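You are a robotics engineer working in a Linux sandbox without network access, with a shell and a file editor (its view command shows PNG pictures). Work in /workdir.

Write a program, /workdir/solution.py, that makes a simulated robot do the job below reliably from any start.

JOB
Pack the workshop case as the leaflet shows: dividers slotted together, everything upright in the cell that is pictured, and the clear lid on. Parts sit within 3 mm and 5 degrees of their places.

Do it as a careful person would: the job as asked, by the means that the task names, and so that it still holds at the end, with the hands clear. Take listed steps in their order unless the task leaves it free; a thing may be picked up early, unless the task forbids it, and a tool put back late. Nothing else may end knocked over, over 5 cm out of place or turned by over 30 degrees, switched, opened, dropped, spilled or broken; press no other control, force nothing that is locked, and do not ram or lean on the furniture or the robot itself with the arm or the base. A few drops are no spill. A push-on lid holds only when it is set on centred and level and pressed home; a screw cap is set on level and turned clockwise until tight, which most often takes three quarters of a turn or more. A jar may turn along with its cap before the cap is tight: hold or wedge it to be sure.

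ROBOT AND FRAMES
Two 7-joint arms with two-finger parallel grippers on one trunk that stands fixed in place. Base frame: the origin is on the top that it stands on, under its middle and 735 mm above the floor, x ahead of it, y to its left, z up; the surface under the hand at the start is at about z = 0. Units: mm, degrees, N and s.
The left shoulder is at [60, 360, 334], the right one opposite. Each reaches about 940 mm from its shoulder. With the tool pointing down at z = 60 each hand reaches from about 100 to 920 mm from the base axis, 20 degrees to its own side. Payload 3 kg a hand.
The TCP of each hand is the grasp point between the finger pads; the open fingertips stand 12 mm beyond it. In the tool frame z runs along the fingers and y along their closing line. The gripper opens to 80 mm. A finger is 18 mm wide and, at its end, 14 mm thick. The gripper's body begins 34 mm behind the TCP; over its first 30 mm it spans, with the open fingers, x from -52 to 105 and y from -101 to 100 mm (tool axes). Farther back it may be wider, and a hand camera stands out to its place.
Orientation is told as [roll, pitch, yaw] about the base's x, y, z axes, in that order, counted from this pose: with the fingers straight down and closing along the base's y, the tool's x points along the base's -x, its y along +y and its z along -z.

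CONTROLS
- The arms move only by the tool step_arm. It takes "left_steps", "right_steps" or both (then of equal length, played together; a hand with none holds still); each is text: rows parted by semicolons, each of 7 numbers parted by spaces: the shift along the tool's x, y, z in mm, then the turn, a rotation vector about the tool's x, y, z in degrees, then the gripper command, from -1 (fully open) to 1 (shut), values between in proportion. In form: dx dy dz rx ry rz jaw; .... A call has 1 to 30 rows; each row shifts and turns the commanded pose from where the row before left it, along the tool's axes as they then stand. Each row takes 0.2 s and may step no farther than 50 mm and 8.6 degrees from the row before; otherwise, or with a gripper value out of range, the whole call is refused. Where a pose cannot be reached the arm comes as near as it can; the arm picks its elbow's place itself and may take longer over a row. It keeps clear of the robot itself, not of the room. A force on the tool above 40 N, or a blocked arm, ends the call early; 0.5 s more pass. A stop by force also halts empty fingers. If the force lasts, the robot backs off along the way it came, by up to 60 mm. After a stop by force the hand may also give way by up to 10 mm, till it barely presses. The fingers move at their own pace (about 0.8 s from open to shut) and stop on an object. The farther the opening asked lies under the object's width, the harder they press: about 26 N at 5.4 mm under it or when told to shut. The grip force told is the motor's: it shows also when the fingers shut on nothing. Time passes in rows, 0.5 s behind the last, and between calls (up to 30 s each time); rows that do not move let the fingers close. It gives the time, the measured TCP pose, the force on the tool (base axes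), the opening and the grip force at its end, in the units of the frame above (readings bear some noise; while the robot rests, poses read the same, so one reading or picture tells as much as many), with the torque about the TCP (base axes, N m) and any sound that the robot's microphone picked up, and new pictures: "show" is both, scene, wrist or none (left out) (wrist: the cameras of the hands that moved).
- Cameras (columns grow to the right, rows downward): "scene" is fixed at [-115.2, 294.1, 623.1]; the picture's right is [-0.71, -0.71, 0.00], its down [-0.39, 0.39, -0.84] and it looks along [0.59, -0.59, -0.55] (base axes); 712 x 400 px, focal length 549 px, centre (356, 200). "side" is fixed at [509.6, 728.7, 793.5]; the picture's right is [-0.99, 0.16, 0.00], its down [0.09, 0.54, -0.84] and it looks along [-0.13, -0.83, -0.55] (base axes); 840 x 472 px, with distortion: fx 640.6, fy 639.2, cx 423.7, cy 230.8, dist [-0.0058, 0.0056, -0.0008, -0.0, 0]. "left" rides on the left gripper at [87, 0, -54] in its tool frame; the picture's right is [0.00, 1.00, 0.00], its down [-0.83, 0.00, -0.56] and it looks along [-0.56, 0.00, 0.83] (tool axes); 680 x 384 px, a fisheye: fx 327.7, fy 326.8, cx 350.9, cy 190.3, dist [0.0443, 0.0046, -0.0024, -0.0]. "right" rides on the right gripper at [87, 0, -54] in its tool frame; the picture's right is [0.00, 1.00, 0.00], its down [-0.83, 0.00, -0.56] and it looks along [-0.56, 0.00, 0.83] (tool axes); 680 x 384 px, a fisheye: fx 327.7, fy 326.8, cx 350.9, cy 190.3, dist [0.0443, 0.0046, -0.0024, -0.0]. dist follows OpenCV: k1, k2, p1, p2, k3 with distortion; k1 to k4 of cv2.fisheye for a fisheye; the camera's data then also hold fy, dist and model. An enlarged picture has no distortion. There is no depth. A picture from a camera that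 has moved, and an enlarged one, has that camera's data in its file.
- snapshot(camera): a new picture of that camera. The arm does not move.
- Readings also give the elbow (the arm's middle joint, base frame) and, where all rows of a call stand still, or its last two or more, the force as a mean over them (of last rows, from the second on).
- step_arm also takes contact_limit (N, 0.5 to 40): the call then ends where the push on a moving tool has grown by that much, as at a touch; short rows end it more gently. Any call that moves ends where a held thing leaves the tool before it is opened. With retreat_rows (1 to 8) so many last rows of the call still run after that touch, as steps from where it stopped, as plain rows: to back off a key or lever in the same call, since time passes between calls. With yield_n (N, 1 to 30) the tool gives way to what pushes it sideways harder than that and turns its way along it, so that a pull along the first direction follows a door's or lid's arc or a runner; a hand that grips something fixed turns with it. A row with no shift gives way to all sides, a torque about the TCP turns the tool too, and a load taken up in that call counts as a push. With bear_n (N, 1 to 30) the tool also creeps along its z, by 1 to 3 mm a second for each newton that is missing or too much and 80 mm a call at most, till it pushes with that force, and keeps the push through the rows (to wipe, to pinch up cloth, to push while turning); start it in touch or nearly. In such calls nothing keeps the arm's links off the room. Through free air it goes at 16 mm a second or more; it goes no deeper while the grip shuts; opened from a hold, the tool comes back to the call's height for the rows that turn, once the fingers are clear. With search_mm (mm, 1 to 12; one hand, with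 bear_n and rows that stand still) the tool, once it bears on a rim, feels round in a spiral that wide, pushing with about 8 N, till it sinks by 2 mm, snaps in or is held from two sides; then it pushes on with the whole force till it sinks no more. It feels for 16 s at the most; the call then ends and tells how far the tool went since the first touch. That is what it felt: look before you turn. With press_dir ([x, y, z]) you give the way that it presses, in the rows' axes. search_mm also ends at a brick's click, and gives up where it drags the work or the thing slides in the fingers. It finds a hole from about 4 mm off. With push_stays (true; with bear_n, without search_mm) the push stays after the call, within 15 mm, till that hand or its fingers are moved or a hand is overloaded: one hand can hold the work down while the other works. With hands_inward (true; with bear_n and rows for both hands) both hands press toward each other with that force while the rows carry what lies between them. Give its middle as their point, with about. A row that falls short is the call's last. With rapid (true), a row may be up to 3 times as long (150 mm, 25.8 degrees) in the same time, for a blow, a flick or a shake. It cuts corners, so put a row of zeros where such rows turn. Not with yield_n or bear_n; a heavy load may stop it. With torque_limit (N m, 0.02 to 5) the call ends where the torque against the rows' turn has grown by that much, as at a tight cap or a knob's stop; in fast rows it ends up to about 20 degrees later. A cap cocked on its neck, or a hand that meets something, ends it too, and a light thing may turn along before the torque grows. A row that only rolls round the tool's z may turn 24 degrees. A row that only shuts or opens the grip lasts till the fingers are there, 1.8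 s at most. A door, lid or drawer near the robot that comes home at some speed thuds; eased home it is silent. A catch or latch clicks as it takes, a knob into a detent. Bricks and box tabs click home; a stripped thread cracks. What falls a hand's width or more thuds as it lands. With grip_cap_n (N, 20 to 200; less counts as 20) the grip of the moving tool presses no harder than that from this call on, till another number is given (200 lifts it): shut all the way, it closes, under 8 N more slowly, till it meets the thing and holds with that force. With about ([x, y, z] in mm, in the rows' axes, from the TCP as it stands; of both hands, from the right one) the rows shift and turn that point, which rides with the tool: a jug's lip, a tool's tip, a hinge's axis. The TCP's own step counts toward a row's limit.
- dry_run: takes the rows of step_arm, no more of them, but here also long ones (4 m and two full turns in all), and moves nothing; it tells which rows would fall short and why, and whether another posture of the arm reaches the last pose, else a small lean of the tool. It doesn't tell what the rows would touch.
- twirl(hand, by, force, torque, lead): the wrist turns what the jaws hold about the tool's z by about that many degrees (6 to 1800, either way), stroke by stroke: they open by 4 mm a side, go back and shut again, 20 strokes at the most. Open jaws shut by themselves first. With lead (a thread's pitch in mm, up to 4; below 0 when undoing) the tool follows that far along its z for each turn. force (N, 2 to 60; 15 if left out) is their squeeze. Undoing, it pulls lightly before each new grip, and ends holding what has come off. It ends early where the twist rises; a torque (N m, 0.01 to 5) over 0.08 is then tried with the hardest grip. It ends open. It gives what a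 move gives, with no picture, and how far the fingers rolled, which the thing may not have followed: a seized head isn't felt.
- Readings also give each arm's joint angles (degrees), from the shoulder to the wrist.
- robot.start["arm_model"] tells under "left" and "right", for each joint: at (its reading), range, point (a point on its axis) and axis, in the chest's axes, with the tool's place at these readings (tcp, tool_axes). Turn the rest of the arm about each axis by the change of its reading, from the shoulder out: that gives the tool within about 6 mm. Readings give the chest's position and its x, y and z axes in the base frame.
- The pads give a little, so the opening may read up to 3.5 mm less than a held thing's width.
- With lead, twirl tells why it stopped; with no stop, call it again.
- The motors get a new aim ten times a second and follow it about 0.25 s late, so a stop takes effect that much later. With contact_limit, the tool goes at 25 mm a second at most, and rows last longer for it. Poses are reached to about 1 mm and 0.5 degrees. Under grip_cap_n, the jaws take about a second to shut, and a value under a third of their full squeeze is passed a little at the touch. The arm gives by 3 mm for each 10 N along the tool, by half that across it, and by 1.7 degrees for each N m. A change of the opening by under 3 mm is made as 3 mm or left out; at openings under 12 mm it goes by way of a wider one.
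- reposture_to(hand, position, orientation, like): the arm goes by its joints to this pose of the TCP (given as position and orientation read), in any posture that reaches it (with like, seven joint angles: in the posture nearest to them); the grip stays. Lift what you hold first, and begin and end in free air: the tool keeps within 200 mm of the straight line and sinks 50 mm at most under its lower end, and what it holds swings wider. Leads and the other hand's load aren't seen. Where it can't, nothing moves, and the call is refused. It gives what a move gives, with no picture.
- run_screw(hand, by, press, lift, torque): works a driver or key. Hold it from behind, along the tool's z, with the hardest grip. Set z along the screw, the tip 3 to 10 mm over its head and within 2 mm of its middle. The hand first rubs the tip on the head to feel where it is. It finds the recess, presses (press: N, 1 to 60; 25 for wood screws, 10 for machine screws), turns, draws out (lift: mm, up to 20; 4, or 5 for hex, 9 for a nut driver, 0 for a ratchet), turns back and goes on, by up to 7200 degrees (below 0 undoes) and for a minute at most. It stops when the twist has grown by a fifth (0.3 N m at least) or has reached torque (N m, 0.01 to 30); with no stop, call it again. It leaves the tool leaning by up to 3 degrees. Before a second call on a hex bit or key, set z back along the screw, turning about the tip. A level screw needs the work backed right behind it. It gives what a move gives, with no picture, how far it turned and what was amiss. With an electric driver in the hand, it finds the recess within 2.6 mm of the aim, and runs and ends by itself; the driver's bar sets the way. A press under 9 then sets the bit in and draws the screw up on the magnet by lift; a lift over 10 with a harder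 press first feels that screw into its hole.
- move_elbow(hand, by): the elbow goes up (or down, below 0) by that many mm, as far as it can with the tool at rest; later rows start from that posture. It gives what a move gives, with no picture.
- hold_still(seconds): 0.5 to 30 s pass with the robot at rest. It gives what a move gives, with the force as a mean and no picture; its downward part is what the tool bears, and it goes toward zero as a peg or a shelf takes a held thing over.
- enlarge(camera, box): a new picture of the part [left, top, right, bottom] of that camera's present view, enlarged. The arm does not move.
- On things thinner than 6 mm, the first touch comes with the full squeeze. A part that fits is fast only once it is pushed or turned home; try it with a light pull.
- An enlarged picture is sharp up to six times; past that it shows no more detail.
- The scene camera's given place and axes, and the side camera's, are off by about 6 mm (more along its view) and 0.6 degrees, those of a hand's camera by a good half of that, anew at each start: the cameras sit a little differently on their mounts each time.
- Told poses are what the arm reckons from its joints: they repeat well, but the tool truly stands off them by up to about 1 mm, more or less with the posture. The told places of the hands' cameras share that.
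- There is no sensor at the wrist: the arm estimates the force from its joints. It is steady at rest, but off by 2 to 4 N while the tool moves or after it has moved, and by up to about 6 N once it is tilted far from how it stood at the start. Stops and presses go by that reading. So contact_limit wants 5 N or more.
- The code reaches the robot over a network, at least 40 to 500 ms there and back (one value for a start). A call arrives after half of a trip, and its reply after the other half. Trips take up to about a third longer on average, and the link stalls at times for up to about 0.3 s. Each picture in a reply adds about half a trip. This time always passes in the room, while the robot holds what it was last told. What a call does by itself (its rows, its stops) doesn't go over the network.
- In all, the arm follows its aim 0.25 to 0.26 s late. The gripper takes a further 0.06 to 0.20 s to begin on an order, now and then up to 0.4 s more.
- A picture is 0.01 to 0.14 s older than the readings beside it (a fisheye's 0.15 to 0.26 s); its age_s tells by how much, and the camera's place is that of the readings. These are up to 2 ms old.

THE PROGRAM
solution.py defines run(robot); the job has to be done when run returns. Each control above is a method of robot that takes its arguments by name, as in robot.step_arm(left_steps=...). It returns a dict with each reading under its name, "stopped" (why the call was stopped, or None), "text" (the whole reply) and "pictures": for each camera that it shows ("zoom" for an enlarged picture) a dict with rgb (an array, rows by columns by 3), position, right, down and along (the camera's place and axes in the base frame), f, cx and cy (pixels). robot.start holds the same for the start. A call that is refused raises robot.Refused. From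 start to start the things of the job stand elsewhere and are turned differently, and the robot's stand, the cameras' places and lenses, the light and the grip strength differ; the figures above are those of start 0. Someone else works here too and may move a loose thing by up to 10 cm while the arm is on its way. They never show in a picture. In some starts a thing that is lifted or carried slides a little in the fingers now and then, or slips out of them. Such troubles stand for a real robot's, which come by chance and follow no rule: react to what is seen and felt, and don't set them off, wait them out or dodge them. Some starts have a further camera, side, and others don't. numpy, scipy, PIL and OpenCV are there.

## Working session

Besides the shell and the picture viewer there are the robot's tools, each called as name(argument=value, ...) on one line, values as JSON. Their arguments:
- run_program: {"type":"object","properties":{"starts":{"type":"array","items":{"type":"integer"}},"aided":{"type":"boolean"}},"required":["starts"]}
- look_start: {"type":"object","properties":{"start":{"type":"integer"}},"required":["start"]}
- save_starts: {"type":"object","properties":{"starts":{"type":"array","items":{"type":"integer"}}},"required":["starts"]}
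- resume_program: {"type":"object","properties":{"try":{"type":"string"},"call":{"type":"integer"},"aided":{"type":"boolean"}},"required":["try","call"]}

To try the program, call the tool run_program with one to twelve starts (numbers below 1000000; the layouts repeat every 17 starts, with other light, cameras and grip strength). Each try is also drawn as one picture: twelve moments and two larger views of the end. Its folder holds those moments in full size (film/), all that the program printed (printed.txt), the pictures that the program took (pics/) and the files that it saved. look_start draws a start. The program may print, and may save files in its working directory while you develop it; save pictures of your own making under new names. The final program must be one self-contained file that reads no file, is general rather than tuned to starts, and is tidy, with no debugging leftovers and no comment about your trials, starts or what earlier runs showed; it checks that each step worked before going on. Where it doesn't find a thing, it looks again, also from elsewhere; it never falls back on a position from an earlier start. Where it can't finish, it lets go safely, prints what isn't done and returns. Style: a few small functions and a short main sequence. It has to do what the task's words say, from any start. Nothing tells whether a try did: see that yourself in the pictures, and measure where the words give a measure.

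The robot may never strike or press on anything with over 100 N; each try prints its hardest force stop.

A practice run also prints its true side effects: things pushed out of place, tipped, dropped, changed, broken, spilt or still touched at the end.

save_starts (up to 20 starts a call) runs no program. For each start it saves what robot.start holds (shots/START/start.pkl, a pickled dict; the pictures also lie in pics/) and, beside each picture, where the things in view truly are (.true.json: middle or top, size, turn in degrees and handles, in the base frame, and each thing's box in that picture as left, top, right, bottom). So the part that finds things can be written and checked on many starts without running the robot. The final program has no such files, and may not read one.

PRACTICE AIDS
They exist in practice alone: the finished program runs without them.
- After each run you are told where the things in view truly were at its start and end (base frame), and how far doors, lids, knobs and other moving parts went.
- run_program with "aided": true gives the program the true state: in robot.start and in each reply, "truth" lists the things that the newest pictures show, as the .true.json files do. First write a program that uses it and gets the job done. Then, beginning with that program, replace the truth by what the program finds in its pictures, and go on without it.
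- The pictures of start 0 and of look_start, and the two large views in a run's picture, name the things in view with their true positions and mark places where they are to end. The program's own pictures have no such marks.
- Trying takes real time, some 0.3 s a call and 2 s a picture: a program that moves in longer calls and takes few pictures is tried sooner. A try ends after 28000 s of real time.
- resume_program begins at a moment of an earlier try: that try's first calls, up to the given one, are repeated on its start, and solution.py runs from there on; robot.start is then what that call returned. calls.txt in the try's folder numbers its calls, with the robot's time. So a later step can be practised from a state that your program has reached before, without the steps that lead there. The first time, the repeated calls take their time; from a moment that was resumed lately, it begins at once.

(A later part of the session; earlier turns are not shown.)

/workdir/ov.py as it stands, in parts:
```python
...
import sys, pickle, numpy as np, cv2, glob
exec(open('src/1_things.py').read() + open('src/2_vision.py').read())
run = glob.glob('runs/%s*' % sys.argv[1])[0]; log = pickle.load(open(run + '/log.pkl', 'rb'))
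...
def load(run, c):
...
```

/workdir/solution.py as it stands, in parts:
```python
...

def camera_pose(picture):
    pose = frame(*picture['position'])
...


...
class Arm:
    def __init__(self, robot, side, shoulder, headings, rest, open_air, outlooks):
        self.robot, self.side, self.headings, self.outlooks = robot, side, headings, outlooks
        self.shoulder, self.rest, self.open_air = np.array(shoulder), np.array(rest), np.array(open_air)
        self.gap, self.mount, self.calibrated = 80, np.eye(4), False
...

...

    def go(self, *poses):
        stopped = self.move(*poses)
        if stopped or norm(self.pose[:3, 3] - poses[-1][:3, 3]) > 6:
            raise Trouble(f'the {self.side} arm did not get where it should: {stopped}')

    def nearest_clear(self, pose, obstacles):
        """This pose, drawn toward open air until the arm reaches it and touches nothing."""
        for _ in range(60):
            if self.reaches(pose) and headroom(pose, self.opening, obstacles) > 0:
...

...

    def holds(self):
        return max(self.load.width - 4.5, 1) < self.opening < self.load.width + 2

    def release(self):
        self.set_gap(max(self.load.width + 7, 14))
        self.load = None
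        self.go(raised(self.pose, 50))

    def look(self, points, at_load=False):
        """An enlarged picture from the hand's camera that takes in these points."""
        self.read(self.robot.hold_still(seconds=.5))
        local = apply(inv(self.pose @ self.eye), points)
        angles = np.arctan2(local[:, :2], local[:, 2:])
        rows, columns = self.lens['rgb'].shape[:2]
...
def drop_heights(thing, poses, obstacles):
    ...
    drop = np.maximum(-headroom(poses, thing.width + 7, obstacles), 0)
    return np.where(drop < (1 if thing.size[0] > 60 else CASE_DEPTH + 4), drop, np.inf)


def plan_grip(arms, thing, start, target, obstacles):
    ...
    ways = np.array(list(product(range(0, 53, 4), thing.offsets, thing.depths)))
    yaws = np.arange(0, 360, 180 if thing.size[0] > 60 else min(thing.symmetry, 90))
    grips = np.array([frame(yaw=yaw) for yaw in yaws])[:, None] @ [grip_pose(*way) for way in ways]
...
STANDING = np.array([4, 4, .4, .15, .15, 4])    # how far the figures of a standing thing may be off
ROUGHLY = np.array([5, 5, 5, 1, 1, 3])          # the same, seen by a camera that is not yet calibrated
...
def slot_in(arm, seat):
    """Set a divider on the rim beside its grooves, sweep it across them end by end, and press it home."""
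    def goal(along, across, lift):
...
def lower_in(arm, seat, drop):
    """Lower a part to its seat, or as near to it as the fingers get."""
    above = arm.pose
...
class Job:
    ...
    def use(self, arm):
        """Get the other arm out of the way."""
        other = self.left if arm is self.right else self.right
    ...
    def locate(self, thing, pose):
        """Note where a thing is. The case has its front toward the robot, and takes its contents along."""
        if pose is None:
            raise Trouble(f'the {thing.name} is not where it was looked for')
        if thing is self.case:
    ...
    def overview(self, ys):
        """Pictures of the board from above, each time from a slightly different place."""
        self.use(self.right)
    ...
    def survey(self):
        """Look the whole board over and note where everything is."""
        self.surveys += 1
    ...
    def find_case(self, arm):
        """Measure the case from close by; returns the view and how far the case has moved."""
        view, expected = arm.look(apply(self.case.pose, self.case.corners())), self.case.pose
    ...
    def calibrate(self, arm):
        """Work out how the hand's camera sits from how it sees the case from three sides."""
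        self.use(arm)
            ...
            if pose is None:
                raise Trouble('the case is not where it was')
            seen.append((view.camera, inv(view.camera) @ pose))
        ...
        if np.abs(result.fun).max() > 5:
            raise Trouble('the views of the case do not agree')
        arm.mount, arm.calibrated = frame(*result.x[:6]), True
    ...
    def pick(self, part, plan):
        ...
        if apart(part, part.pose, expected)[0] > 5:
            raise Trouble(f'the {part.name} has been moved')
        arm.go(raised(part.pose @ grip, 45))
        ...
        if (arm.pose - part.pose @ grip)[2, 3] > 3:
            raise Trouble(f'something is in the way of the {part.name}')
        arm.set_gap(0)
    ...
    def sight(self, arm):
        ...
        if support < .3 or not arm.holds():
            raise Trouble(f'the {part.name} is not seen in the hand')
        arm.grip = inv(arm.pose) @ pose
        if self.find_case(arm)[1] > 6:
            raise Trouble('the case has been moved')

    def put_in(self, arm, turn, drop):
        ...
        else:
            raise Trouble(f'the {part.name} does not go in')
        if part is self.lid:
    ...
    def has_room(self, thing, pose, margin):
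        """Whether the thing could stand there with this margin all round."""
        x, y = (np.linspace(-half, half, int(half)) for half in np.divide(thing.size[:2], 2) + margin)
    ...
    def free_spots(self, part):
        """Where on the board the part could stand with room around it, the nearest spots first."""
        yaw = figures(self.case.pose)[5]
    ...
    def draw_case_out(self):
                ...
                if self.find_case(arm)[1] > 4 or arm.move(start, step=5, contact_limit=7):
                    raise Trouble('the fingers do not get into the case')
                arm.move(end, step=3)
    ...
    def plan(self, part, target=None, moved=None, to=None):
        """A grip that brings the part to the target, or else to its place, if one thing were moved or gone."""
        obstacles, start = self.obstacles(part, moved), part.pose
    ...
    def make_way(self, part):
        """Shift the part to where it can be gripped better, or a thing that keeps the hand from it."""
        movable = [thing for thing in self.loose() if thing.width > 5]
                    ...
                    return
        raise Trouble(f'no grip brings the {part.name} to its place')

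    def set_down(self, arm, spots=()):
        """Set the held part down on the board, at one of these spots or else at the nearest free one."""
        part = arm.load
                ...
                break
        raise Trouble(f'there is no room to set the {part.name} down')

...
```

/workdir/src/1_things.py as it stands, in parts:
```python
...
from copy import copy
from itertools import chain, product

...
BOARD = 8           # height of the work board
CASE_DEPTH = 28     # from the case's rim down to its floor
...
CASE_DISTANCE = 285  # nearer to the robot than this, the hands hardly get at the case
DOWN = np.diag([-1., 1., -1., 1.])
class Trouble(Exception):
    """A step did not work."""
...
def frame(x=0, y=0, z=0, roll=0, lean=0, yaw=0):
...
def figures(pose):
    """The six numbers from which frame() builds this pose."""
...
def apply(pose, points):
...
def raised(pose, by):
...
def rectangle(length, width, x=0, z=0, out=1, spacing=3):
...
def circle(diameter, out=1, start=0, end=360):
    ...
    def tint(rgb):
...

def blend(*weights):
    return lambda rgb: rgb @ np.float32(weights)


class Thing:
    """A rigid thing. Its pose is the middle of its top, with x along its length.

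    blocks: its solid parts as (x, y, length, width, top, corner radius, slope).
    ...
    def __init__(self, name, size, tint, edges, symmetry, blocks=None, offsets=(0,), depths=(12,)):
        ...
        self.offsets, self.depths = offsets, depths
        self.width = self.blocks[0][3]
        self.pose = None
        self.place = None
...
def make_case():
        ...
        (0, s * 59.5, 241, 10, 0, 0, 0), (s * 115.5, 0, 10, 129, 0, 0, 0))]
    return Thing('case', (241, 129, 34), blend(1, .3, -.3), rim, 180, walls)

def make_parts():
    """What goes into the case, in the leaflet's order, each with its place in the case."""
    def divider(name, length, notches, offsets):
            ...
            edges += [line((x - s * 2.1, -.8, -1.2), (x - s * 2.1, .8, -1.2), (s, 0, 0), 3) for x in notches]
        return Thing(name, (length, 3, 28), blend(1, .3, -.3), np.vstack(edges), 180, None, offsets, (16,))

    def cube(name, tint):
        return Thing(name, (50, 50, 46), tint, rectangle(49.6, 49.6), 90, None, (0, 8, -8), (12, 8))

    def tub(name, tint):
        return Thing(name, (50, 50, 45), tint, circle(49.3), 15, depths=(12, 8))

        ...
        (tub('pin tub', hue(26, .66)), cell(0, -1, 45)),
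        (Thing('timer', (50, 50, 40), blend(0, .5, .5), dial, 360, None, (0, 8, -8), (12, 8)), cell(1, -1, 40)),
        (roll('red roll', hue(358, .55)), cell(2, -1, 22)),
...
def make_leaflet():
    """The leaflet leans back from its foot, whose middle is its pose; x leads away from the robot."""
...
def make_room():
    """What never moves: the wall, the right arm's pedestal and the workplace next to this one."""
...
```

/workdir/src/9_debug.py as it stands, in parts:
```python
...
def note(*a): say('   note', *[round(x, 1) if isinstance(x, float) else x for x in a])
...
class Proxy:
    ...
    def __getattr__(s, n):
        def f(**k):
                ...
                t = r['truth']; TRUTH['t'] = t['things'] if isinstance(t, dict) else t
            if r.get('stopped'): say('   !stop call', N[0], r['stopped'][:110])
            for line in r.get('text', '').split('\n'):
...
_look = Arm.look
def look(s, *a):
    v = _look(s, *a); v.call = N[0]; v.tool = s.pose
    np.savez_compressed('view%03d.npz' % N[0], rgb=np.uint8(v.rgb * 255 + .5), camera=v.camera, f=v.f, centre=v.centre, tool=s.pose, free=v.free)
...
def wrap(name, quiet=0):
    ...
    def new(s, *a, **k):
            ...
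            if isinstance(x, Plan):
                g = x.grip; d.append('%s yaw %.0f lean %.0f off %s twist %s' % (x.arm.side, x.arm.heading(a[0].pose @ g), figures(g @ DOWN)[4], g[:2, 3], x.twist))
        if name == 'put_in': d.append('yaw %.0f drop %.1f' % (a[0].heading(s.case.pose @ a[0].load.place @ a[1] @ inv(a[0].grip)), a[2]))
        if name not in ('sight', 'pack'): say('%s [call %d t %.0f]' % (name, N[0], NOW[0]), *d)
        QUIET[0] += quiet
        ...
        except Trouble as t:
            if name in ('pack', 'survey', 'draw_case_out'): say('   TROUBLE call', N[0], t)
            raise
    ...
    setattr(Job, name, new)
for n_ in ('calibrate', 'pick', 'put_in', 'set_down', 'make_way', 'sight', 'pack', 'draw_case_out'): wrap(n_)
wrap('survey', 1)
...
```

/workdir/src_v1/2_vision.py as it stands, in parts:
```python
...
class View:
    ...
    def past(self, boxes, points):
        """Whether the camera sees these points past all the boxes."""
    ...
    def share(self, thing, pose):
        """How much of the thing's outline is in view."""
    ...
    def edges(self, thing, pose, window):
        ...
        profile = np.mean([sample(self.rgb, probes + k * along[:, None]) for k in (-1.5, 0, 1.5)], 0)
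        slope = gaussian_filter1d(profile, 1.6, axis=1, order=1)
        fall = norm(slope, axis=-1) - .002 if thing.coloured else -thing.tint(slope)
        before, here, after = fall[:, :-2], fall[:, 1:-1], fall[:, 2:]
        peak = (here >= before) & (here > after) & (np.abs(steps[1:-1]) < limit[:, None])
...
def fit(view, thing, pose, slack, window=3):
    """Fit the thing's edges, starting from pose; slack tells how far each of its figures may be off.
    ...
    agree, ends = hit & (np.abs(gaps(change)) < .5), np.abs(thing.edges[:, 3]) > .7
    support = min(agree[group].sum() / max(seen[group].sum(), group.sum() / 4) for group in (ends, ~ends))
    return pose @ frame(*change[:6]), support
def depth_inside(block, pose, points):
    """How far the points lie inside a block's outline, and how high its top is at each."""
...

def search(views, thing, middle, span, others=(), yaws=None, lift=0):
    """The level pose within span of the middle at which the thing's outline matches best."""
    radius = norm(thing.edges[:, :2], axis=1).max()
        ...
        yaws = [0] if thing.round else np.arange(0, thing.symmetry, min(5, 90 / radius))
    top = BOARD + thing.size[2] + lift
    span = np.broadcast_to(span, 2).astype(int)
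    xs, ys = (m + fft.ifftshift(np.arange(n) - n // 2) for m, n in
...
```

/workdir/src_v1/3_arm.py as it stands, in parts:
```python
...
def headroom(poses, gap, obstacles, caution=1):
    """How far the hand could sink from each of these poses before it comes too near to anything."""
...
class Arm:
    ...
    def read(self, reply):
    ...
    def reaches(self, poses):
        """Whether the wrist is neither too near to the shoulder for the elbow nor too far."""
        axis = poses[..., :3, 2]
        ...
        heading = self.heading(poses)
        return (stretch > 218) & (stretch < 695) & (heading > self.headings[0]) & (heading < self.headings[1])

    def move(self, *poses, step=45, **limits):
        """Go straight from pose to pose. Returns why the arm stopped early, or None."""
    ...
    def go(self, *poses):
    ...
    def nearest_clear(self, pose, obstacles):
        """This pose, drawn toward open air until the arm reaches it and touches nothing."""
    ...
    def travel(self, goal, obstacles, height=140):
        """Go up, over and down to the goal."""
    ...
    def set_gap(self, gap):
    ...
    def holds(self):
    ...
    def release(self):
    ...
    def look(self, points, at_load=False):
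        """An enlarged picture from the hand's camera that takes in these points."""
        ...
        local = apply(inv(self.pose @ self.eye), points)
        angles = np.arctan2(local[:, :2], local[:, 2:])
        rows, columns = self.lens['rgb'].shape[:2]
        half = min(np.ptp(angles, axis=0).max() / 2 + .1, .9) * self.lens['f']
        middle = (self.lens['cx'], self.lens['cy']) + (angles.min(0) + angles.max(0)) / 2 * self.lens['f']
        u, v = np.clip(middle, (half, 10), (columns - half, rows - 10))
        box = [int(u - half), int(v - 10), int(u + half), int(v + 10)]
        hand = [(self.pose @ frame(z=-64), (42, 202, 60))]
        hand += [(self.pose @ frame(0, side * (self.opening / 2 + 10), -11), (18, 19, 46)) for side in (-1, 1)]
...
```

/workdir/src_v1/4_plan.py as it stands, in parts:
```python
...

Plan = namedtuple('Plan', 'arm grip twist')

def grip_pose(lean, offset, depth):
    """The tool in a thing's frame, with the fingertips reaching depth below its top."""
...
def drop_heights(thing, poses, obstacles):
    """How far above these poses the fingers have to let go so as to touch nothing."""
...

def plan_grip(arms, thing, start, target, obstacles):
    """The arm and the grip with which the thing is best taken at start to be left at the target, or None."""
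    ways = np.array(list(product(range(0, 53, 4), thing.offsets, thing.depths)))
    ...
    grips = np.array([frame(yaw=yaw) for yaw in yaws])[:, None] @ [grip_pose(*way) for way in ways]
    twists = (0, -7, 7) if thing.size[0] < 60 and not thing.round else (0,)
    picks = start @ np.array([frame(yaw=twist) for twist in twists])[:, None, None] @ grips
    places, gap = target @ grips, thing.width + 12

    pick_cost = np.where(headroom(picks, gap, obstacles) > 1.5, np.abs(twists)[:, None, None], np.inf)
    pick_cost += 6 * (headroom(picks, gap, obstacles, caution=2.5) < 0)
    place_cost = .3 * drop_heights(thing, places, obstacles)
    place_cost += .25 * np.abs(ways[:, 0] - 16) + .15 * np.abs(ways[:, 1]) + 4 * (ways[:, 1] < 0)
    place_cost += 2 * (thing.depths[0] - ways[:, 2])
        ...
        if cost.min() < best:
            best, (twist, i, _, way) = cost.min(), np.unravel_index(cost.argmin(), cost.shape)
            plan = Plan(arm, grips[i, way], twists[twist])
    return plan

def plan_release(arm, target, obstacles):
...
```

```bash
cd /workdir; grep -B6 -A8 "note left.* 5\.[0-9]* .*\] 0" runs/022_start*/log.txt | grep -v "fit.*case\|changed by as" | sed -E 's/ +/ /g; s/\[ /[/g' | cut -c6-190 | head -12; python3 - <<'EOF'
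def sub(f, a, b):
    s = open(f).read(); assert s.count(a) == 1, (f, a, s.count(a)); open(f, 'w').write(s.replace(a, b))
T, V, A, P = 'src/1_things.py', 'src/2_vision.py', 'src/3_arm.py', 'src/4_plan.py'
# things
sub(T, """def blend(*weights):
    return lambda rgb: rgb @ np.float32(weights)
""", """def blend(*weights):
    return lambda rgb: rgb @ np.float32(weights)


def brightness(rgb):
    return rgb.max(-1)
""")
sub(T, "return Thing('case', (241, 129, 34), blend(1, .3, -.3), rim, 180, walls)", "return Thing('case', (241, 129, 34), WOOD, rim, 180, walls)")
sub(T, "class Thing:", "WOOD = blend(1, .3, -.3)\n\n\nclass Thing:")
sub(T, "(length, 3, 28), blend(1, .3, -.3),", "(length, 3, 28), WOOD,")
sub(T, "rectangle(49.6, 49.6), 90, None, (0, 8, -8), (12, 8))", "rectangle(49.6, 49.6), 90, None, (0, 8, -8), (14, 9))")
sub(T, "circle(49.3), 15, depths=(12, 8))", "circle(49.3), 15, depths=(14, 9))")
sub(T, "dial, 360, None, (0, 8, -8), (12, 8))", "dial, 360, None, (0, 8, -8), (12, 9))")
# vision
sub(V, """        slope = gaussian_filter1d(profile, 1.6, axis=1, order=1)
        fall = norm(slope, axis=-1) - .002 if thing.coloured else -thing.tint(slope)
""", """        change, rise = (gaussian_filter1d(p, 1.6, axis=1, order=1) for p in (profile, thing.tint(profile)))
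        fall = np.where(np.reshape(thing.coloured, (-1, 1)), norm(change, axis=-1) - .002, -rise)
""")
sub(V, "max(seen[group].sum(), group.sum() / 4)", "max(seen[group].sum(), min(group.sum() / 4, 20))")
sub(V, '''def search(views, thing, middle, span, others=(), yaws=None, lift=0):
    """The level pose within span of the middle at which the thing's outline matches best."""''',
'''def search(views, thing, middle, span, top, yaws=None, others=()):
    """The level pose, within span of the middle and at this height, at which the thing's outline matches best."""''')
sub(V, "    top = BOARD + thing.size[2] + lift\n", "")
# arm
sub(A, '''        """Whether the wrist is neither too near to the shoulder for the elbow nor too far."""''',
       '''        """Whether the wrist can be there: at a distance that the elbow allows, and clear of the other shoulder."""''')
sub(A, """        return (stretch > 218) & (stretch < 695) & (heading > self.headings[0]) & (heading < self.headings[1])
""", """        clear = norm(wrist - (0, -780 * np.sign(self.shoulder[1]), 0), axis=-1) > 242
        return clear & (stretch > 218) & (stretch < 695) & (heading > self.headings[0]) & (heading < self.headings[1])
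""")
sub(A, """        angles = np.arctan2(local[:, :2], local[:, 2:])
        rows, columns = self.lens['rgb'].shape[:2]
        half = min(np.ptp(angles, axis=0).max() / 2 + .1, .9) * self.lens['f']
        middle = (self.lens['cx'], self.lens['cy']) + (angles.min(0) + angles.max(0)) / 2 * self.lens['f']
        u, v = np.clip(middle, (half, 10), (columns - half, rows - 10))
        box = [int(u - half), int(v - 10), int(u + half), int(v + 10)]
""", """        slopes = np.clip(local[:, :2] / np.maximum(local[:, 2:], 1), -1.6, (1.6, .9))
        half = min(np.ptp(slopes, axis=0).max() * .53 + .1, 1.3)
        x, y = np.clip((slopes.min(0) + slopes.max(0)) / 2, (half - 1.35, -.55), (1.35 - half, .55))
        rays = np.array([(x - half, y), (x, y), (x + half, y)])
        radius = norm(rays, axis=1, keepdims=True) + 1e-9
        u, v = ((self.lens['cx'], self.lens['cy']) + 1.03 * self.lens['f'] * rays * np.arctan(radius) / radius).T
        box = [int(u[0]), int(v[1] - 5), int(u[2]), int(v[1] + 5)]
""")
# plan
sub(P, "Plan = namedtuple('Plan', 'arm grip twist')", "Plan = namedtuple('Plan', 'arm grip twist gap')\nDICE = np.random.default_rng(0)")
sub(P, '''def plan_grip(arms, thing, start, target, obstacles):
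    """The arm and the grip with which the thing is best taken at start to be left at the target, or None."""''',
'''def plan_grip(arms, thing, start, target, obstacles, variety=0):
    """The arm and the grip with which the thing is best taken at start to be left at the target, or None.

    With variety, a grip that is a little worse may be chosen: another one than that which did not work.
    """''')
sub(P, """    twists = (0, -7, 7) if thing.size[0] < 60 and not thing.round else (0,)
    picks = start @ np.array([frame(yaw=twist) for twist in twists])[:, None, None] @ grips
    places, gap = target @ grips, thing.width + 12

    pick_cost = np.where(headroom(picks, gap, obstacles) > 1.5, np.abs(twists)[:, None, None], np.inf)
    pick_cost += 6 * (headroom(picks, gap, obstacles, caution=2.5) < 0)
    place_cost = .3 * drop_heights(thing, places, obstacles)
""", """    approaches = [(0, 12), (0, 6)]    # how far the hand is turned from the thing, and the fingers' play
    if thing.size[0] < 60 and not thing.round:
        approaches += [(-7, 12), (7, 12)]
    picks = np.array([start @ frame(yaw=twist) @ grips for twist, _ in approaches])
    places = target @ grips

    pick_cost = np.array([
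        np.where(headroom(poses, thing.width + play, obstacles) > 1.5, abs(twist) + 12 - play, np.inf)
        + 6 * (headroom(poses, thing.width + play, obstacles, caution=2.5) < 0)
        for poses, (twist, play) in zip(picks, approaches)])
    place_cost = .3 * drop_heights(thing, places, obstacles) + variety * DICE.random(places.shape[:2])
""")
sub(P, """            best, (twist, i, _, way) = cost.min(), np.unravel_index(cost.argmin(), cost.shape)
            plan = Plan(arm, grips[i, way], twists[twist])
""", """            best, (k, i, _, way) = cost.min(), np.unravel_index(cost.argmin(), cost.shape)
            plan = Plan(arm, grips[i, way], approaches[k][0], thing.width + approaches[k][1])
""")
EOF
cat > src/5_job.py <<'EOF'


# ---------------------------------------------------------------- what is where

def apart(thing, a, b):
    """How far the thing lies from itself in the two poses: sideways and in height."""
    gaps = apply(a, thing.corners()) - apply(b, thing.corners())
    sideways = norm((a - b)[:2, 3]) if thing.round else norm(gaps[:, :2], axis=1).max()
    return sideways, np.abs(gaps[:, 2]).max()


def find(views, thing, others=(), slack=STANDING, lifts=(0,)):
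    """Find the thing anywhere over the board, standing on it or lifted by so much; None if it is not there."""
    pose, score = max((search(views, thing, (350, -370), (210, 320), BOARD + thing.size[2] + lift, None, others)
                       for lift in lifts), key=itemgetter(1))
    view = min(views, key=lambda v: norm(v.camera[:2, 3] - pose[:2, 3]) - 1000 * v.share(thing, pose))
    pose, support = fit(view, thing, pose, slack)
    return pose if score + support > .7 and score > .25 else None


def refind(view, thing, span, slack=STANDING, lifts=(0,)):
    """Measure the thing within span of where it is expected; None if it is not there."""
    pose, support = fit(view, thing, thing.pose, slack)
    if support < .8:
        *middle, top, _, _, yaw = figures(thing.pose)
        yaws = yaw + min(3, 180 / norm(thing.size[:2])) * np.arange(-span // 4, span // 4 + 1)
        start, _ = max((search([view], thing, middle, span, top + lift, [yaw] if thing.round else yaws)
                        for lift in lifts), key=itemgetter(1))
        pose, support = max((pose, support), fit(view, thing, start, slack), key=itemgetter(1))
    return pose if support > .4 else None


class Scene:
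    def __init__(self):
        self.case, self.parts, self.leaflet, self.room = make_case(), make_parts(), make_leaflet(), make_room()
        self.lid, self.packed, self.held, self.area = self.parts[-1], [], None, None

    def obstacles(self, *but):
        return [thing for thing in (self.room, self.leaflet, self.case, *self.parts)
                if thing.pose is not None and thing not in (self.held, *but)]

    def loose(self):
        return [part for part in self.parts if part not in (self.held, *self.packed)]

    def locate(self, thing, pose):
        """Note where a thing is. The case has its front toward the robot, and takes its contents along."""
        if pose is None:
            raise Trouble(f'the {thing.name} is not where it was looked for')
        if thing is self.case:
            pose = pose if pose[0, 1] > 0 else pose @ frame(yaw=180)
            for part in self.packed:
                part.pose = pose @ inv(thing.pose) @ part.pose
        thing.pose = pose

    def take_stock(self):
        """Note how far the things are spread at the start, and where the dividers' racks are."""
        self.area = np.vstack([apply(part.pose, part.corners()) for part in self.parts])[:, :2]
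        self.room.blocks += [(*part.pose[:2, 3], part.size[0] * .7, 20, BOARD + 8, 0, 0)
                             for part in self.parts if part.thin]

    def case_seen(self, view):
        """The case and its contents as one thing, without the edges that are hidden in this view."""
        case, edges, coloured = copy(self.case), [self.case.edges], [False] * len(self.case.edges)
        for part in self.packed:
            own = part.edges[part.edges[:, 4] != 0] if part.thin else part.edges
            pose = inv(self.case.pose) @ part.pose
            edges.append(np.c_[apply(pose, own[:, :3]), own[:, 3:] @ pose[:3, :3].T].round(2))
            coloured += [not part.thin] * len(own)
        boxes = [part.box(raised(part.pose, -1)) for part in self.packed if not part.thin]
        clear = view.past(boxes, apply(case.pose, np.vstack(edges)[:, :3]))
        case.edges, case.coloured = np.vstack(edges)[clear], np.array(coloured)[clear]
        case.pose = frame(*case.pose[:2, 3], BOARD + case.size[2], yaw=figures(case.pose)[5])
        case.tint = brightness if boxes else WOOD
        return case

    def settle(self, part, pose):
        """Note where a part that is let go has come to rest, and whether that is its place."""
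        x, y, z, _, _, yaw = figures(inv(self.case.pose @ part.place) @ pose)
        part.pose, turn = pose, part.symmetry * round(yaw / part.symmetry)
        seat = self.case.pose @ part.place @ frame(yaw=turn)
        note('result', np.array([x, y, z, yaw - turn, apart(part, pose, seat)[1]]))
        if np.hypot(x, y) < 3 and apart(part, pose, seat)[1] < 6 and (part.round or abs(yaw - turn) < 5):
            part.pose = seat if part.thin else seat @ frame(yaw=-turn) @ frame(x, y, yaw=yaw)
            self.packed.append(part)

    def has_room(self, thing, pose, margin):
        """Whether the thing could stand there with this margin all round."""
        x, y = (np.linspace(-half, half, int(half)) for half in np.divide(thing.size[:2], 2) + margin)
        ground = apply(pose, np.dstack(np.meshgrid(x, y, 0)).reshape(-1, 3))
        covers = (depth_inside(block, other.pose, ground)
                  for other in self.obstacles(thing, *self.packed) for block in other.blocks)
        return not any(np.any((inside > -1) & (top > BOARD + 1)) for inside, top in covers)

    def free_spots(self, part):
        """Where on the board the part could stand with room around it, the nearest spots first."""
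        yaw = figures(self.case.pose)[5]
        half = np.abs(apply(frame(yaw=yaw), part.corners())[:, :2]).max(0)
        spots = product(*(np.arange(low, high, 12) for low, high in
                          zip(self.area.min(0) + half, self.area.max(0) - half)))
        for spot in sorted(spots, key=lambda s: norm(s - part.pose[:2, 3])):
            pose = frame(*spot, BOARD + part.size[2], yaw=yaw)
            if self.has_room(part, pose, 11 if part.small else 3):
                yield pose


# ---------------------------------------------------------------- fitting parts in

def slot_in(arm, seat):
    """Set a divider on the rim beside its grooves, sweep it across them end by end, and press it home."""
    def goal(along, across, lift):
        return seat @ frame(along, across, lift) @ inv(arm.grip)

    def height():
        return (inv(seat) @ arm.pose @ arm.grip)[2, 3]

    arm.go(goal(0, -2.5, CASE_DEPTH + 4))
    if not arm.move(goal(0, -2.5, CASE_DEPTH - 5), step=1, contact_limit=6):
        return False
    rim = height()
    note('rim', figures(inv(seat) @ arm.pose @ arm.grip))
    corners = [(1.2, -2.5), (1.2, 2.5), (-1.2, 2.5), (-1.2, -2.5)] * 2
    arm.move(*[goal(*corner, rim - 1 - (k + 1) // 2) for k, corner in enumerate(corners)],
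             goal(0, 0, rim - 6), step=1)
    for _ in range(2):
        arm.move(goal(0, 0, rim - CASE_DEPTH - 4), step=2.5, contact_limit=8)
        stop = height()
        note('sunk', rim - stop)
        if rim - stop > CASE_DEPTH - 2.5:
            return True
        arm.move(*[goal(x, y / 2, stop - 1 - k / 2) for k, (x, y) in enumerate(corners)], goal(0, 0, stop), step=1)
    return False


def level(arm, case, place):
    """Press a divider that has swung in the fingers on the wall that runs along it, so that it is level again."""
    wall = place.copy()
    wall[:2, 3] = (0, 57.5) if arm.load.size[0] > 200 else (np.copysign(113.5, place[0, 3]), 0)
    wall = raised(case @ wall, CASE_DEPTH)
    arm.go(raised(wall, 25) @ inv(arm.grip))
    if arm.move(raised(wall, -12) @ inv(arm.grip), step=3, contact_limit=12):
        x, y, _, _, _, yaw = figures(arm.pose @ arm.grip)
        arm.grip = inv(arm.pose) @ frame(x, y, wall[2, 3], yaw=yaw)
    arm.go(raised(arm.pose, 30))


def lower_in(arm, seat, drop):
    """Lower a part to its seat, or as near to it as the fingers get."""
    arm.move(raised(seat, drop or -3) @ inv(arm.grip), step=3, contact_limit=6)
    note('left', figures(inv(seat) @ arm.pose @ arm.grip), drop)
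    return (arm.pose @ arm.grip)[2, 3] - seat[2, 3] < drop + 3


# ---------------------------------------------------------------- the job

class Job(Scene):
    def __init__(self, robot):
        super().__init__()
        self.right = Arm(robot, 'right', (60, -360, 334), (-135, 135), frame(420, -540, 450), (420, -380, 230),
                         ((0, 16), (-55, 36), (55, 36)))
        self.left = Arm(robot, 'left', (60, 360, 334), (-275, 55), frame(400, 250, 360, yaw=-90), (400, -150, 230),
                        ((-90, 4), (-180, 8), (-260, 28)))
        self.surveys = self.setbacks = 0

    def use(self, arm):
        """Get the other arm out of the way."""
        other = self.left if arm is self.right else self.right
        if norm((other.pose - other.rest)[:3, 3]) > 10:
            other.travel(other.rest @ DOWN, self.obstacles())

    def prepare(self, arm):
        self.use(arm)
        if not arm.calibrated:
            self.calibrate(arm)

    def overview(self, ys):
        """Pictures of the board from above, each time from a slightly different place."""
        self.use(self.right)
        x, shift = ((425, 0), (455, 35), (405, -35))[self.surveys % 3]
        views = []
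        for y in np.add(ys, shift):
            self.right.travel(frame(x, y, 310, lean=28) @ DOWN, self.obstacles())
            views.append(self.right.look(np.array([(110, y - 230, 40), (590, y + 230, 40)])))
        return views

    def survey(self):
        """Look the whole board over and note where everything is."""
        self.surveys += 1
        if not self.right.calibrated:
            self.locate(self.case, find(self.overview([-370]), self.case, (), ROUGHLY, (-6, 0, 6)))
            self.calibrate(self.right)
        views = self.overview([-540, -370, -200])
        if self.leaflet.pose is None:
            self.leaflet.pose = search(views, self.leaflet, (550, -370), 80, 0, np.arange(-15, 15, .5))[0]
        self.locate(self.case, refind(views[1], self.case_seen(views[1]), 110))
        found = [self.case]
        for part in self.loose():
            pose = find(views, part, found)
            if pose is not None or self.area is None:
                self.locate(part, pose)
                found.append(part)
            else:
                self.look_in_case(part, views[1])
        if self.area is None:
            self.take_stock()

    def look_in_case(self, part, view):
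        """Look for a part that is not on the board at its place, or on top of what is packed."""
        placed = copy(part)
        placed.pose = self.case.pose @ part.place
        pose = refind(view, placed, 12, LOOSELY, range(0, 50, 7))
        note('lost', part.name, pose is None)
        if pose is not None:
            self.settle(part, pose)

    def find_case(self, arm):
        """Measure the case from close by; returns the view and how far the case has moved."""
        view, expected = arm.look(apply(self.case.pose, self.case.corners())), self.case.pose
        self.locate(self.case, refind(view, self.case_seen(view), 8))
        return view, apart(self.case, self.case.pose, expected)[0]

    def calibrate(self, arm):
        """Work out how the hand's camera sits from how it sees the case from three sides."""
        seen = []
        for yaw, lean in arm.outlooks:
            pose = frame(*self.case.pose[:3, 3], 0, lean, yaw) @ DOWN
            pose = pose @ frame(*-apply(arm.eye, np.array([[0, 0, 230 + 10 * self.setbacks]]))[0])
            arm.travel(arm.nearest_clear(pose, self.obstacles()), self.obstacles())
            view = arm.look(apply(self.case.pose, self.case.corners(15)))
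            pose = refind(view, self.case_seen(view), 20, ROUGHLY, range(-12, 13, 3))
            if pose is None:
                raise Trouble('the case is not where it was')
            seen.append((view.camera, inv(view.camera) @ pose))

        def misfit(x):
            case = frame(x[6], x[7], BOARD + self.case.size[2], yaw=x[8])
            errors = [figures(inv(case) @ camera @ frame(*x[:6]) @ pose) for camera, pose in seen]
            return np.r_[(errors / np.repeat((.4, .1), 3)).ravel(), x[:6] / np.repeat((4, .5), 3)]

        result = least_squares(misfit, np.r_[np.zeros(6), figures(pose)[[0, 1, 5]]])
        note('mount', result.x[:6], np.abs(result.fun).max())
        if np.abs(result.fun).max() > 5:
            raise Trouble('the views of the case do not agree')
        arm.mount, arm.calibrated = frame(*result.x[:6]), True

    def plan_draw(self):
        """The arm that can draw a case that stands too near outward, its first pose, and how far; or None."""
        shifts = range(int(CASE_DISTANCE - self.case.pose[0, 3]), 8, -2)
        shift = next((s for s in shifts if self.has_room(self.case, self.case.pose @ frame(y=s), 4)), 0)
        for arm, lean in product((self.right, self.left), range(0, 53, 4)) if shift else ():
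            start = self.case.pose @ frame(y=38, yaw=90) @ grip_pose(lean, 0, 12)
            if not arm.load and arm.reaches(start) and headroom(start, 42, self.obstacles()) > 0:
                return arm, start, shift

    def draw_case(self, arm, start, shift):
        """Draw the case outward with two fingers behind its far wall."""
        self.prepare(arm)
        arm.gap = 42
        arm.travel(raised(start, 40), self.obstacles())
        if self.find_case(arm)[1] > 4 or arm.move(start, step=5, contact_limit=7):
            raise Trouble('the fingers do not get into the case')
        arm.move(frame(*self.case.pose[:3, 1] * (8 + shift)) @ start, step=3)
        arm.go(frame(x=-6) @ arm.pose, frame(-6, 0, 40) @ arm.pose)
        self.locate(self.case, self.case.pose @ frame(y=shift))
        self.find_case(arm)

    def pick(self, part, plan):
        arm, grip = plan.arm, frame(yaw=plan.twist) @ plan.grip
        self.prepare(arm)
        arm.gap = plan.gap
        arm.travel(raised(part.pose @ grip, 50), self.obstacles())
        expected = part.pose
        self.locate(part, refind(arm.look(apply(part.pose, part.corners(12))), part, 12))
        if apart(part, part.pose, expected)[0] > 5:
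            raise Trouble(f'the {part.name} has been moved')
        arm.go(raised(part.pose @ grip, 45))
        arm.move(part.pose @ grip, step=5, contact_limit=7)
        if (arm.pose - part.pose @ grip)[2, 3] > 3:
            raise Trouble(f'something is in the way of the {part.name}')
        self.held = part
        arm.grasp(part, part.pose @ frame(yaw=plan.twist))

    def let_go(self, arm):
        self.held, arm.load.pose = None, arm.pose @ arm.grip
        arm.release()

    def sight(self, arm):
        """Measure how the held part sits in the fingers, and where the case is."""
        part = copy(arm.load)
        outline = apply(arm.grip, part.corners(8))
        outline[:, 0] = np.maximum(outline[:, 0], -40)
        view = arm.look(apply(arm.pose, outline), at_load=True)
        part.pose = arm.pose @ arm.grip
        pose = refind(view, part, 12, HELD if part.small else HELD_LEVEL, (0, -4, -8))
        if pose is None or not arm.holds():
            raise Trouble(f'the {part.name} is not seen in the hand')
        arm.grip = inv(arm.pose) @ pose
        if self.find_case(arm)[1] > 6:
            raise Trouble('the case has been moved')

    def put_in(self, arm, turn, drop):
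        part = arm.load
        place = part.place @ turn
        entry = max(part.size[2] - place[2, 3], drop)

        def goal(lift):
            return raised(self.case.pose @ place, lift) @ inv(arm.grip)

        self.use(arm)
        for bias in (0, .8, -.8):
            arm.travel(goal(entry + 30), self.obstacles(), height=0 if bias else 140)
            self.sight(arm)
            arm.go(goal(entry + 8))
            self.sight(arm)
            arm.go(goal(entry + 4))
            seat, drop = self.case.pose @ place, drop_heights(part, goal(0), self.obstacles())
            if drop > entry + 4:
                raise Trouble(f'the {part.name} sits badly in the fingers')
            if slot_in(arm, seat @ frame(bias)) if part.thin else lower_in(arm, seat, drop):
                break
            arm.go(raised(arm.pose, (goal(entry + 25) - arm.pose)[2, 3]))
            if part.thin:
                level(arm, self.case.pose, place)
        else:
            raise Trouble(f'the {part.name} does not go in')
        if part is self.lid:
            arm.move(raised(arm.pose, -9), raised(arm.pose, -9), raised(arm.pose, -9), arm.pose, step=1.5)
        self.let_go(arm)
        part.pose = seat
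        view = arm.look(apply(seat, part.corners())) if part is self.lid else self.find_case(arm)[0]
        part.pose = self.case.pose @ place
        pose = refind(view, part, 8, LOOSELY, range(0, 30, 7))
        self.locate(part, pose)
        self.settle(part, pose)

    def plan(self, part, target=None, moved=None, to=None):
        """A grip that brings the part to the target, or else to its place, if one thing were moved or gone."""
        obstacles, start = self.obstacles(part, moved), part.pose
        if moved is part:
            start = to
        elif to is not None:
            obstacles.append(copy(moved))
            obstacles[-1].pose = to
        arms = (self.left, self.right) if part.size[0] > 200 else (self.right, self.left)
        target = self.case.pose @ part.place if target is None else target
        return plan_grip(arms, part, start, target, obstacles, variety=4 * max(self.setbacks - 1, 0))

    def shifts(self, part):
        """Things that can be gripped, each with the spots from which the part is nearer to being packed."""
        movable = [thing for thing in self.loose() if not thing.thin and self.plan(thing, thing.pose)]
        movable.sort(key=lambda thing: norm((thing.pose - part.pose)[:2, 3]))
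        for target, thing in product((None, part.pose), movable):
            if target is None if thing is part else self.plan(part, target, thing):
                yield thing, (spot for spot in self.free_spots(thing) if self.plan(part, target, thing, spot))
        for thing in movable:
            if thing is not part and norm((thing.pose - part.pose)[:2, 3]) < 150:
                yield thing, (spot for spot in self.free_spots(thing) if norm((spot - part.pose)[:2, 3]) > 200)

    def make_way(self, part):
        """Shift the part to where it can be gripped better, or a thing that keeps the hand from it."""
        for thing, spots in self.shifts(part):
            for spot in spots:
                plan = self.plan(thing, spot)
                if plan:
                    self.pick(thing, plan)
                    return self.set_down(plan.arm, [spot])
        raise Trouble(f'no grip brings the {part.name} to its place')

    def set_down(self, arm, spots=()):
        """Set the held part down on the board, at one of these spots or else at the nearest free one."""
        part = arm.load
        for spot in chain(spots, self.free_spots(part)):
            turn, drop = plan_release(arm, spot, self.obstacles()) or (None, np.inf)
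            if drop < 1:
                self.use(arm)
                arm.travel(raised(spot @ turn, 52) @ inv(arm.grip), self.obstacles())
                arm.move(raised(spot @ turn, -3) @ inv(arm.grip), step=3, contact_limit=6)
                if (arm.pose @ arm.grip - spot)[2, 3] > 8:
                    raise Trouble(f'something is in the way where the {part.name} was to stand')
                self.let_go(arm)
                part.pose = spot @ turn
                return
        raise Trouble(f'there is no room to set the {part.name} down')

    def holder(self):
        return next((arm for arm in (self.left, self.right) if arm.load), None)

    def advance(self, part):
        """One step that brings the part to its place, or at least nearer to it."""
        arm, draw = self.holder(), self.plan_draw()
        if draw and self.setbacks < 4:
            self.draw_case(*draw)
        elif arm is None:
            plan = self.plan(part)
            self.pick(part, plan) if plan else self.make_way(part)
        else:
            way = arm.load is part and plan_release(arm, self.case.pose @ part.place, self.obstacles())
            regrip = part.small and self.setbacks - arm.taken_at > 1
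            self.put_in(arm, *way) if way and not regrip else self.set_down(arm)

    def withdraw(self):
        """Raise both hands clear; one that has lost its load opens first."""
        for arm in (self.left, self.right):
            if arm.load and not arm.holds():
                self.held = arm.load = None
                arm.set_gap(min(arm.opening + 8, 80))
            arm.move(raised(arm.pose, max(140 - arm.pose[2, 3], 0)))

    def pack(self, part, refused):
        """Pack this part, looking everything over anew after each setback. Returns whether it is packed."""
        self.setbacks, unsure = 0, self.area is None
        for _ in range(24):
            try:
                if unsure:
                    self.withdraw()
                    self.survey()
                    unsure = False
                elif part in self.packed or self.setbacks > 9:
                    break
                else:
                    self.advance(part)
                    if self.holder() and self.holder().taken_at is None:
                        self.holder().taken_at = self.setbacks
            except (Trouble, refused) as trouble:
                print(trouble)
                self.setbacks, unsure = self.setbacks + 1, True
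        return part in self.packed
EOF
```

```text
022_start12/log.txt- fit 406 lid [305.39 -372.13 108.62 0.28 0.29 89.63] d [0.25 -0.27 0.41 -0.02 0.01 0.02] sup 0.94 score 0.00 TRUE [305.0, -372.0] top 110.0 yaw -90.0 tilt 0
022_start12/log.txt: note left [-0.26 -0.66 5.67 0.08 -0.12 -0.26] 0.0
022_start12/log.txt- fit 413 lid [304.32 -371.2 119.18 -0.25 -0. 89.32] d [0.22 -0.05 -0.34 0.02 -0.39 0.04] sup 0.88 score 0.00 TRUE [304.0, -371.0] top 120.0 yaw -91.0 tilt 0
022_start12/log.txt- fit 418 lid [305.86 -371.78 108.54 0.12 0.24 89.83] d [-0.5 -0.03 0.16 0. -0.06 -0.03] sup 0.95 score 0.00 TRUE [305.0, -372.0] top 110.0 yaw -90.0 tilt 0
022_start12/log.txt- note left [-0.17 0.3 -1.85 0.03 -0.18 0.04] 0.0
022_start12/log.txt- note press [-0.37 0.2 -1.95 0.03 -0.08 0.04]
```

```bash
cd /workdir; python3 - <<'EOF'
def sub(f, a, b):
    s = open(f).read(); assert s.count(a) == 1, (f, a, s.count(a)); open(f, 'w').write(s.replace(a, b))
def between(f, a, b, new):
    s = open(f).read(); i = s.index(a); j = s.index(b, i) if b else len(s); open(f, 'w').write(s[:i] + new + s[j:])
T, V, A, P, J = ['src/%s.py' % n for n in ('1_things', '2_vision', '3_arm', '4_plan', '5_job')]
sub(T, "        self.width = self.blocks[0][3]\n", "        self.width, self.thin, self.small = self.blocks[0][3], size[1] < 5, size[0] < 60\n")
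sub(V, "def camera_pose(picture):", """# How far the six figures of a pose may be off when a fit begins.
STANDING = np.array([4, 4, .4, .15, .15, 4])        # a thing on the board
ROUGHLY = np.array([5, 5, 5, 1, 1, 3])              # the same, seen by a camera that is not yet calibrated
HELD = np.array([2, 2, 2, 1, 1, 2])                 # a small part in the fingers
HELD_LEVEL = np.array([1.5, 1, 1, .05, .3, 1])      # a long part in the fingers
LOOSELY = np.array([2, 2, 3, 2, 2, 3])              # a part that was let go in the case


def camera_pose(picture):""")
sub(A, "self.shoulder, self.rest, self.open_air = np.array(shoulder), np.array(rest), np.array(open_air)", "self.shoulder, self.rest, self.open_air = np.array(shoulder), rest @ DOWN, np.array(open_air)")
between(A, "    def go(self", "    def nearest_clear", '''    def go(self, *poses):
        stopped = self.move(*poses)
        if not stopped and norm((self.pose - poses[-1])[:3, 3]) > 3:    # it was pressing on something at first
            stopped = self.move(poses[-1])
        if stopped or norm((self.pose - poses[-1])[:3, 3]) > 6:
            raise Trouble(f'the {self.side} arm did not get where it should: {stopped or "out of reach"}')

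''')
between(A, "    def holds(self", "    def release", '''    def holds(self):
        return self.opening > .4 * self.load.width

    def grasp(self, thing, pose):
        """Close the fingers on the thing, which has this pose, and lift it."""
        self.set_gap(0)
        self.load, self.grip = thing, inv(self.pose) @ pose
        self.grip[1, 3] = 0
        self.go(raised(self.pose, 50))
        if not self.holds():
            raise Trouble(f'the fingers did not close on the {thing.name}')

''')
sub(P, "drop < (1 if thing.size[0] > 60 else CASE_DEPTH + 4)", "drop < (CASE_DEPTH + 4 if thing.small else 1)")
sub(P, "180 if thing.size[0] > 60 else min(thing.symmetry, 90)", "min(thing.symmetry, 90) if thing.small else 180")
sub(P, "if thing.size[0] < 60 and not thing.round:", "if thing.small and not thing.round:")
sub(J, "        self.lid, self.packed, self.held, self.area = self.parts[-1], [], None, None\n", "        self.lid, self.packed, self.area = self.parts[-1], [], None\n")
sub(J, "class Scene:\n", "class Scene:\n    held = None\n\n")
between(J, "    def settle(", "    def has_room", '''    def settle(self, part, pose, tolerance=3.3):
        """Note where a part that is let go has come to rest; if that is its place, it is packed."""
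        self.locate(part, pose)
        seat = self.case.pose @ part.place
        x, y, _, _, _, yaw = figures(inv(seat) @ pose)
        level_pose, turn = seat @ frame(x, y, yaw=yaw), (yaw + part.symmetry / 2) % part.symmetry - part.symmetry / 2
        note('result', np.array([x, y, turn, apart(part, pose, level_pose)[1]]))
        if np.hypot(x, y) < tolerance and (part.round or abs(turn) < 6) and apart(part, pose, level_pose)[1] < 6:
            part.pose = seat if part.thin else level_pose
            self.packed.append(part)

''')
between(J, "def lower_in(", "# ---------------------------------------------------------------- the job", '''def lower_in(arm, seat, drop):
    """Lower a part to its seat, or as near to it as the fingers get; wiggle it if it meets an edge."""
    for wiggle in (1.5, 0):
        arm.move(raised(seat, drop or -3) @ inv(arm.grip), step=3, contact_limit=6)
        note('left', figures(inv(seat) @ arm.pose @ arm.grip), drop)
        if (arm.pose @ arm.grip - seat)[2, 3] < drop + 3:
            return True
        if wiggle:
            corners = wiggle * np.array([(1, 1), (-1, 1), (-1, -1), (1, -1), (1, 1), (0, 0)])
            arm.move(*[frame(x, y, -1.5) @ arm.pose for x, y in corners], step=1)
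    return False


''')
sub(J, "        self.surveys = self.setbacks = 0\n", '''        self.refused, self.surveys, self.setbacks, self.setbacks_at_pick = robot.Refused, 0, 0, 0

    @property
    def holder(self):
        return next((arm for arm in (self.left, self.right) if arm.load), None)

    @property
    def held(self):
        return self.holder and self.holder.load
''')
sub(J, "other.travel(other.rest @ DOWN,", "other.travel(other.rest,")
between(J, "        self.held = part\n", "    def plan(self", '''        self.setbacks_at_pick = self.setbacks
        arm.grasp(part, part.pose @ frame(yaw=plan.twist))

    def sight(self, arm):
        """Measure how the held part sits in the fingers, and where the case is. Returns whether that worked."""
        part = copy(arm.load)
        outline = apply(arm.grip, part.corners(8))
        outline[:, 0] = np.maximum(outline[:, 0], -40)
        view = arm.look(apply(arm.pose, outline), at_load=True)
        if not arm.holds():
            raise Trouble(f'the {part.name} has left the hand')
        part.pose = arm.pose @ arm.grip
        pose = refind(view, part, 12, HELD if part.small else HELD_LEVEL, (0,) if part.thin else (0, -4, -8))
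        if pose is not None:
            arm.grip = inv(arm.pose) @ pose
        if self.find_case(arm)[1] > 6:
            raise Trouble('the case has been moved')
        return pose is not None

    def put_in(self, arm, turn, drop):
        """Bring the held part over its place, aim it from two heights, and fit it in."""
        part = arm.load
        place = part.place @ turn
        entry = max(part.size[2] - place[2, 3], drop)

        def goal(lift):
            return raised(self.case.pose @ place, lift) @ inv(arm.grip)

        def fits(bias):
            for start, end in ((30, 8), (8, 4)):
                if not self.sight(arm):
                    return False
                arm.go(goal(entry + end))
            seat, drop = self.case.pose @ place, drop_heights(part, goal(0), self.obstacles())
            if part.thin:
                return slot_in(arm, seat @ frame(bias))
            return drop < entry + 4 and lower_in(arm, seat, drop)

        self.use(arm)
        arm.travel(goal(entry + 30), self.obstacles())
        for bias in (0, .8, -.8):
            if fits(bias):
                return self.let_go_in_case(arm)
            arm.go(raised(arm.pose, (goal(entry + 30) - arm.pose)[2, 3]))
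            if part.thin:
                level(arm, self.case.pose, place)
            arm.go(goal(entry + 30))
        raise Trouble(f'the {part.name} does not go in')

    def let_go_in_case(self, arm):
        """Let go of the part, the lid after a firm push, and see whether it lies in its place."""
        part = arm.load
        if part is self.lid:
            arm.move(*[raised(arm.pose, -9)] * 3, arm.pose, step=1.5)
        place = inv(self.case.pose) @ arm.pose @ arm.grip
        place = frame(*part.place[:3, 3], yaw=figures(place)[5])
        part.pose = self.case.pose @ place
        arm.release()
        view = arm.look(apply(part.pose, part.corners())) if part is self.lid else self.find_case(arm)[0]
        part.pose = self.case.pose @ place
        self.settle(part, refind(view, part, 8, LOOSELY, range(0, 30, 7)))

''')
sub(J, "            for start, end in ((30, 8), (8, 4)):\n", "            for lift in (8, 4):\n")
sub(J, "arm.go(goal(entry + end))", "arm.go(goal(entry + lift))")
sub(J, """                self.let_go(arm)
                part.pose = spot @ turn
                return
""", """                part.pose = spot @ turn
                return arm.release()
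""")
between(J, "    def holder(self):\n        return next((arm for arm in (self.left, self.right) if arm.load), None)\n\n    def advance", None, '''    def advance(self, part):
        """One step that brings the part to its place, or at least nearer to it."""
        arm, draw = self.holder, self.plan_draw()
        if draw and self.setbacks < 4:
            self.draw_case(*draw)
        elif arm:
            way = arm.load is part and plan_release(arm, self.case.pose @ part.place, self.obstacles())
            if way and not (part.small and self.setbacks > self.setbacks_at_pick + 1):
                self.put_in(arm, *way)
            else:
                self.set_down(arm)
        elif plan := self.plan(part):
            self.pick(part, plan)
        else:
            self.settle(part, part.pose, tolerance=5)
            if part not in self.packed:
                self.make_way(part)

    def withdraw(self):
        """Raise both hands clear; one that has lost its load opens first."""
        for arm in (self.left, self.right):
            if arm.load and not arm.holds():
                arm.load = None
                arm.set_gap(20)
            arm.move(raised(arm.pose, max(140 - arm.pose[2, 3], 0)))

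    def pack(self, part):
        """Pack this part, looking everything over anew after each setback. Returns whether it is packed."""
        self.setbacks, unsure = 0, self.area is None
        for _ in range(40):
            if part in self.packed or self.setbacks > 9:
                break
            try:
                if unsure:
                    self.withdraw()
                    self.survey()
                else:
                    self.advance(part)
                unsure = False
            except (Trouble, self.refused) as trouble:
                print(trouble)
                self.setbacks, unsure = self.setbacks + 1, True
        return part in self.packed

    def stand_clear(self):
        """Set down what is still held, and bring both hands to rest."""
        for _ in range(3):
            try:
                self.withdraw()
                if self.holder:
                    self.set_down(self.holder)
                self.use(self.left)
                return self.use(self.right)
            except (Trouble, self.refused) as trouble:
                print(trouble)


def run(robot):
    job = Job(robot)
    for part in job.parts:
        if not job.pack(part):
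            break
    job.stand_clear()
    missing = [part.name for part in job.parts if part not in job.packed]
    print('Not packed: ' + ', '.join(missing) if missing else 'The case is packed and its lid is on.')
''')
D = 'src/9_debug.py'
sub(D, "('calibrate', 'pick', 'put_in', 'set_down', 'make_way', 'sight', 'pack', 'draw_case_out')", "('calibrate', 'pick', 'put_in', 'set_down', 'make_way', 'advance', 'draw_case')")
sub(D, "if name not in ('sight', 'pack'):", "if name != 'advance':")
sub(D, "if name in ('pack', 'survey', 'draw_case_out')", "if name in ('advance', 'survey')")
sub(D, "off %s twist %s' %", "off %s twist %s gap %s' %"); sub(D, "g[:2, 3], x.twist))", "g[:3, 3], x.twist, x.gap))")
sub(D, "def look(s, *a):\n    v = _look(s, *a)", "def look(s, *a, **k):\n    v = _look(s, *a, **k)")
sub(D, "r['stopped'][:110]", "r['stopped'][:230]")
EOF
sed -i 's/^from itertools import chain, product/from itertools import chain, product\nfrom operator import itemgetter/' src/1_things.py
cat > mk.sh <<'EOF'
#!/bin/bash
cd /workdir
if [ "$1" = final ]; then cat src/[1-5]_*.py | grep -v "^ *note(" > solution.py; else cat src/[1-5]_*.py src/9_debug.py > solution.py; fi
python3 -m py_compile solution.py; wc -l solution.py
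EOF
./mk.sh; python3 --version; python3 -m pyflakes solution.py 2>&1 | head
```

```text
1116 solution.py
Python 3.13.15
python3.13: No module named pyflakes
```

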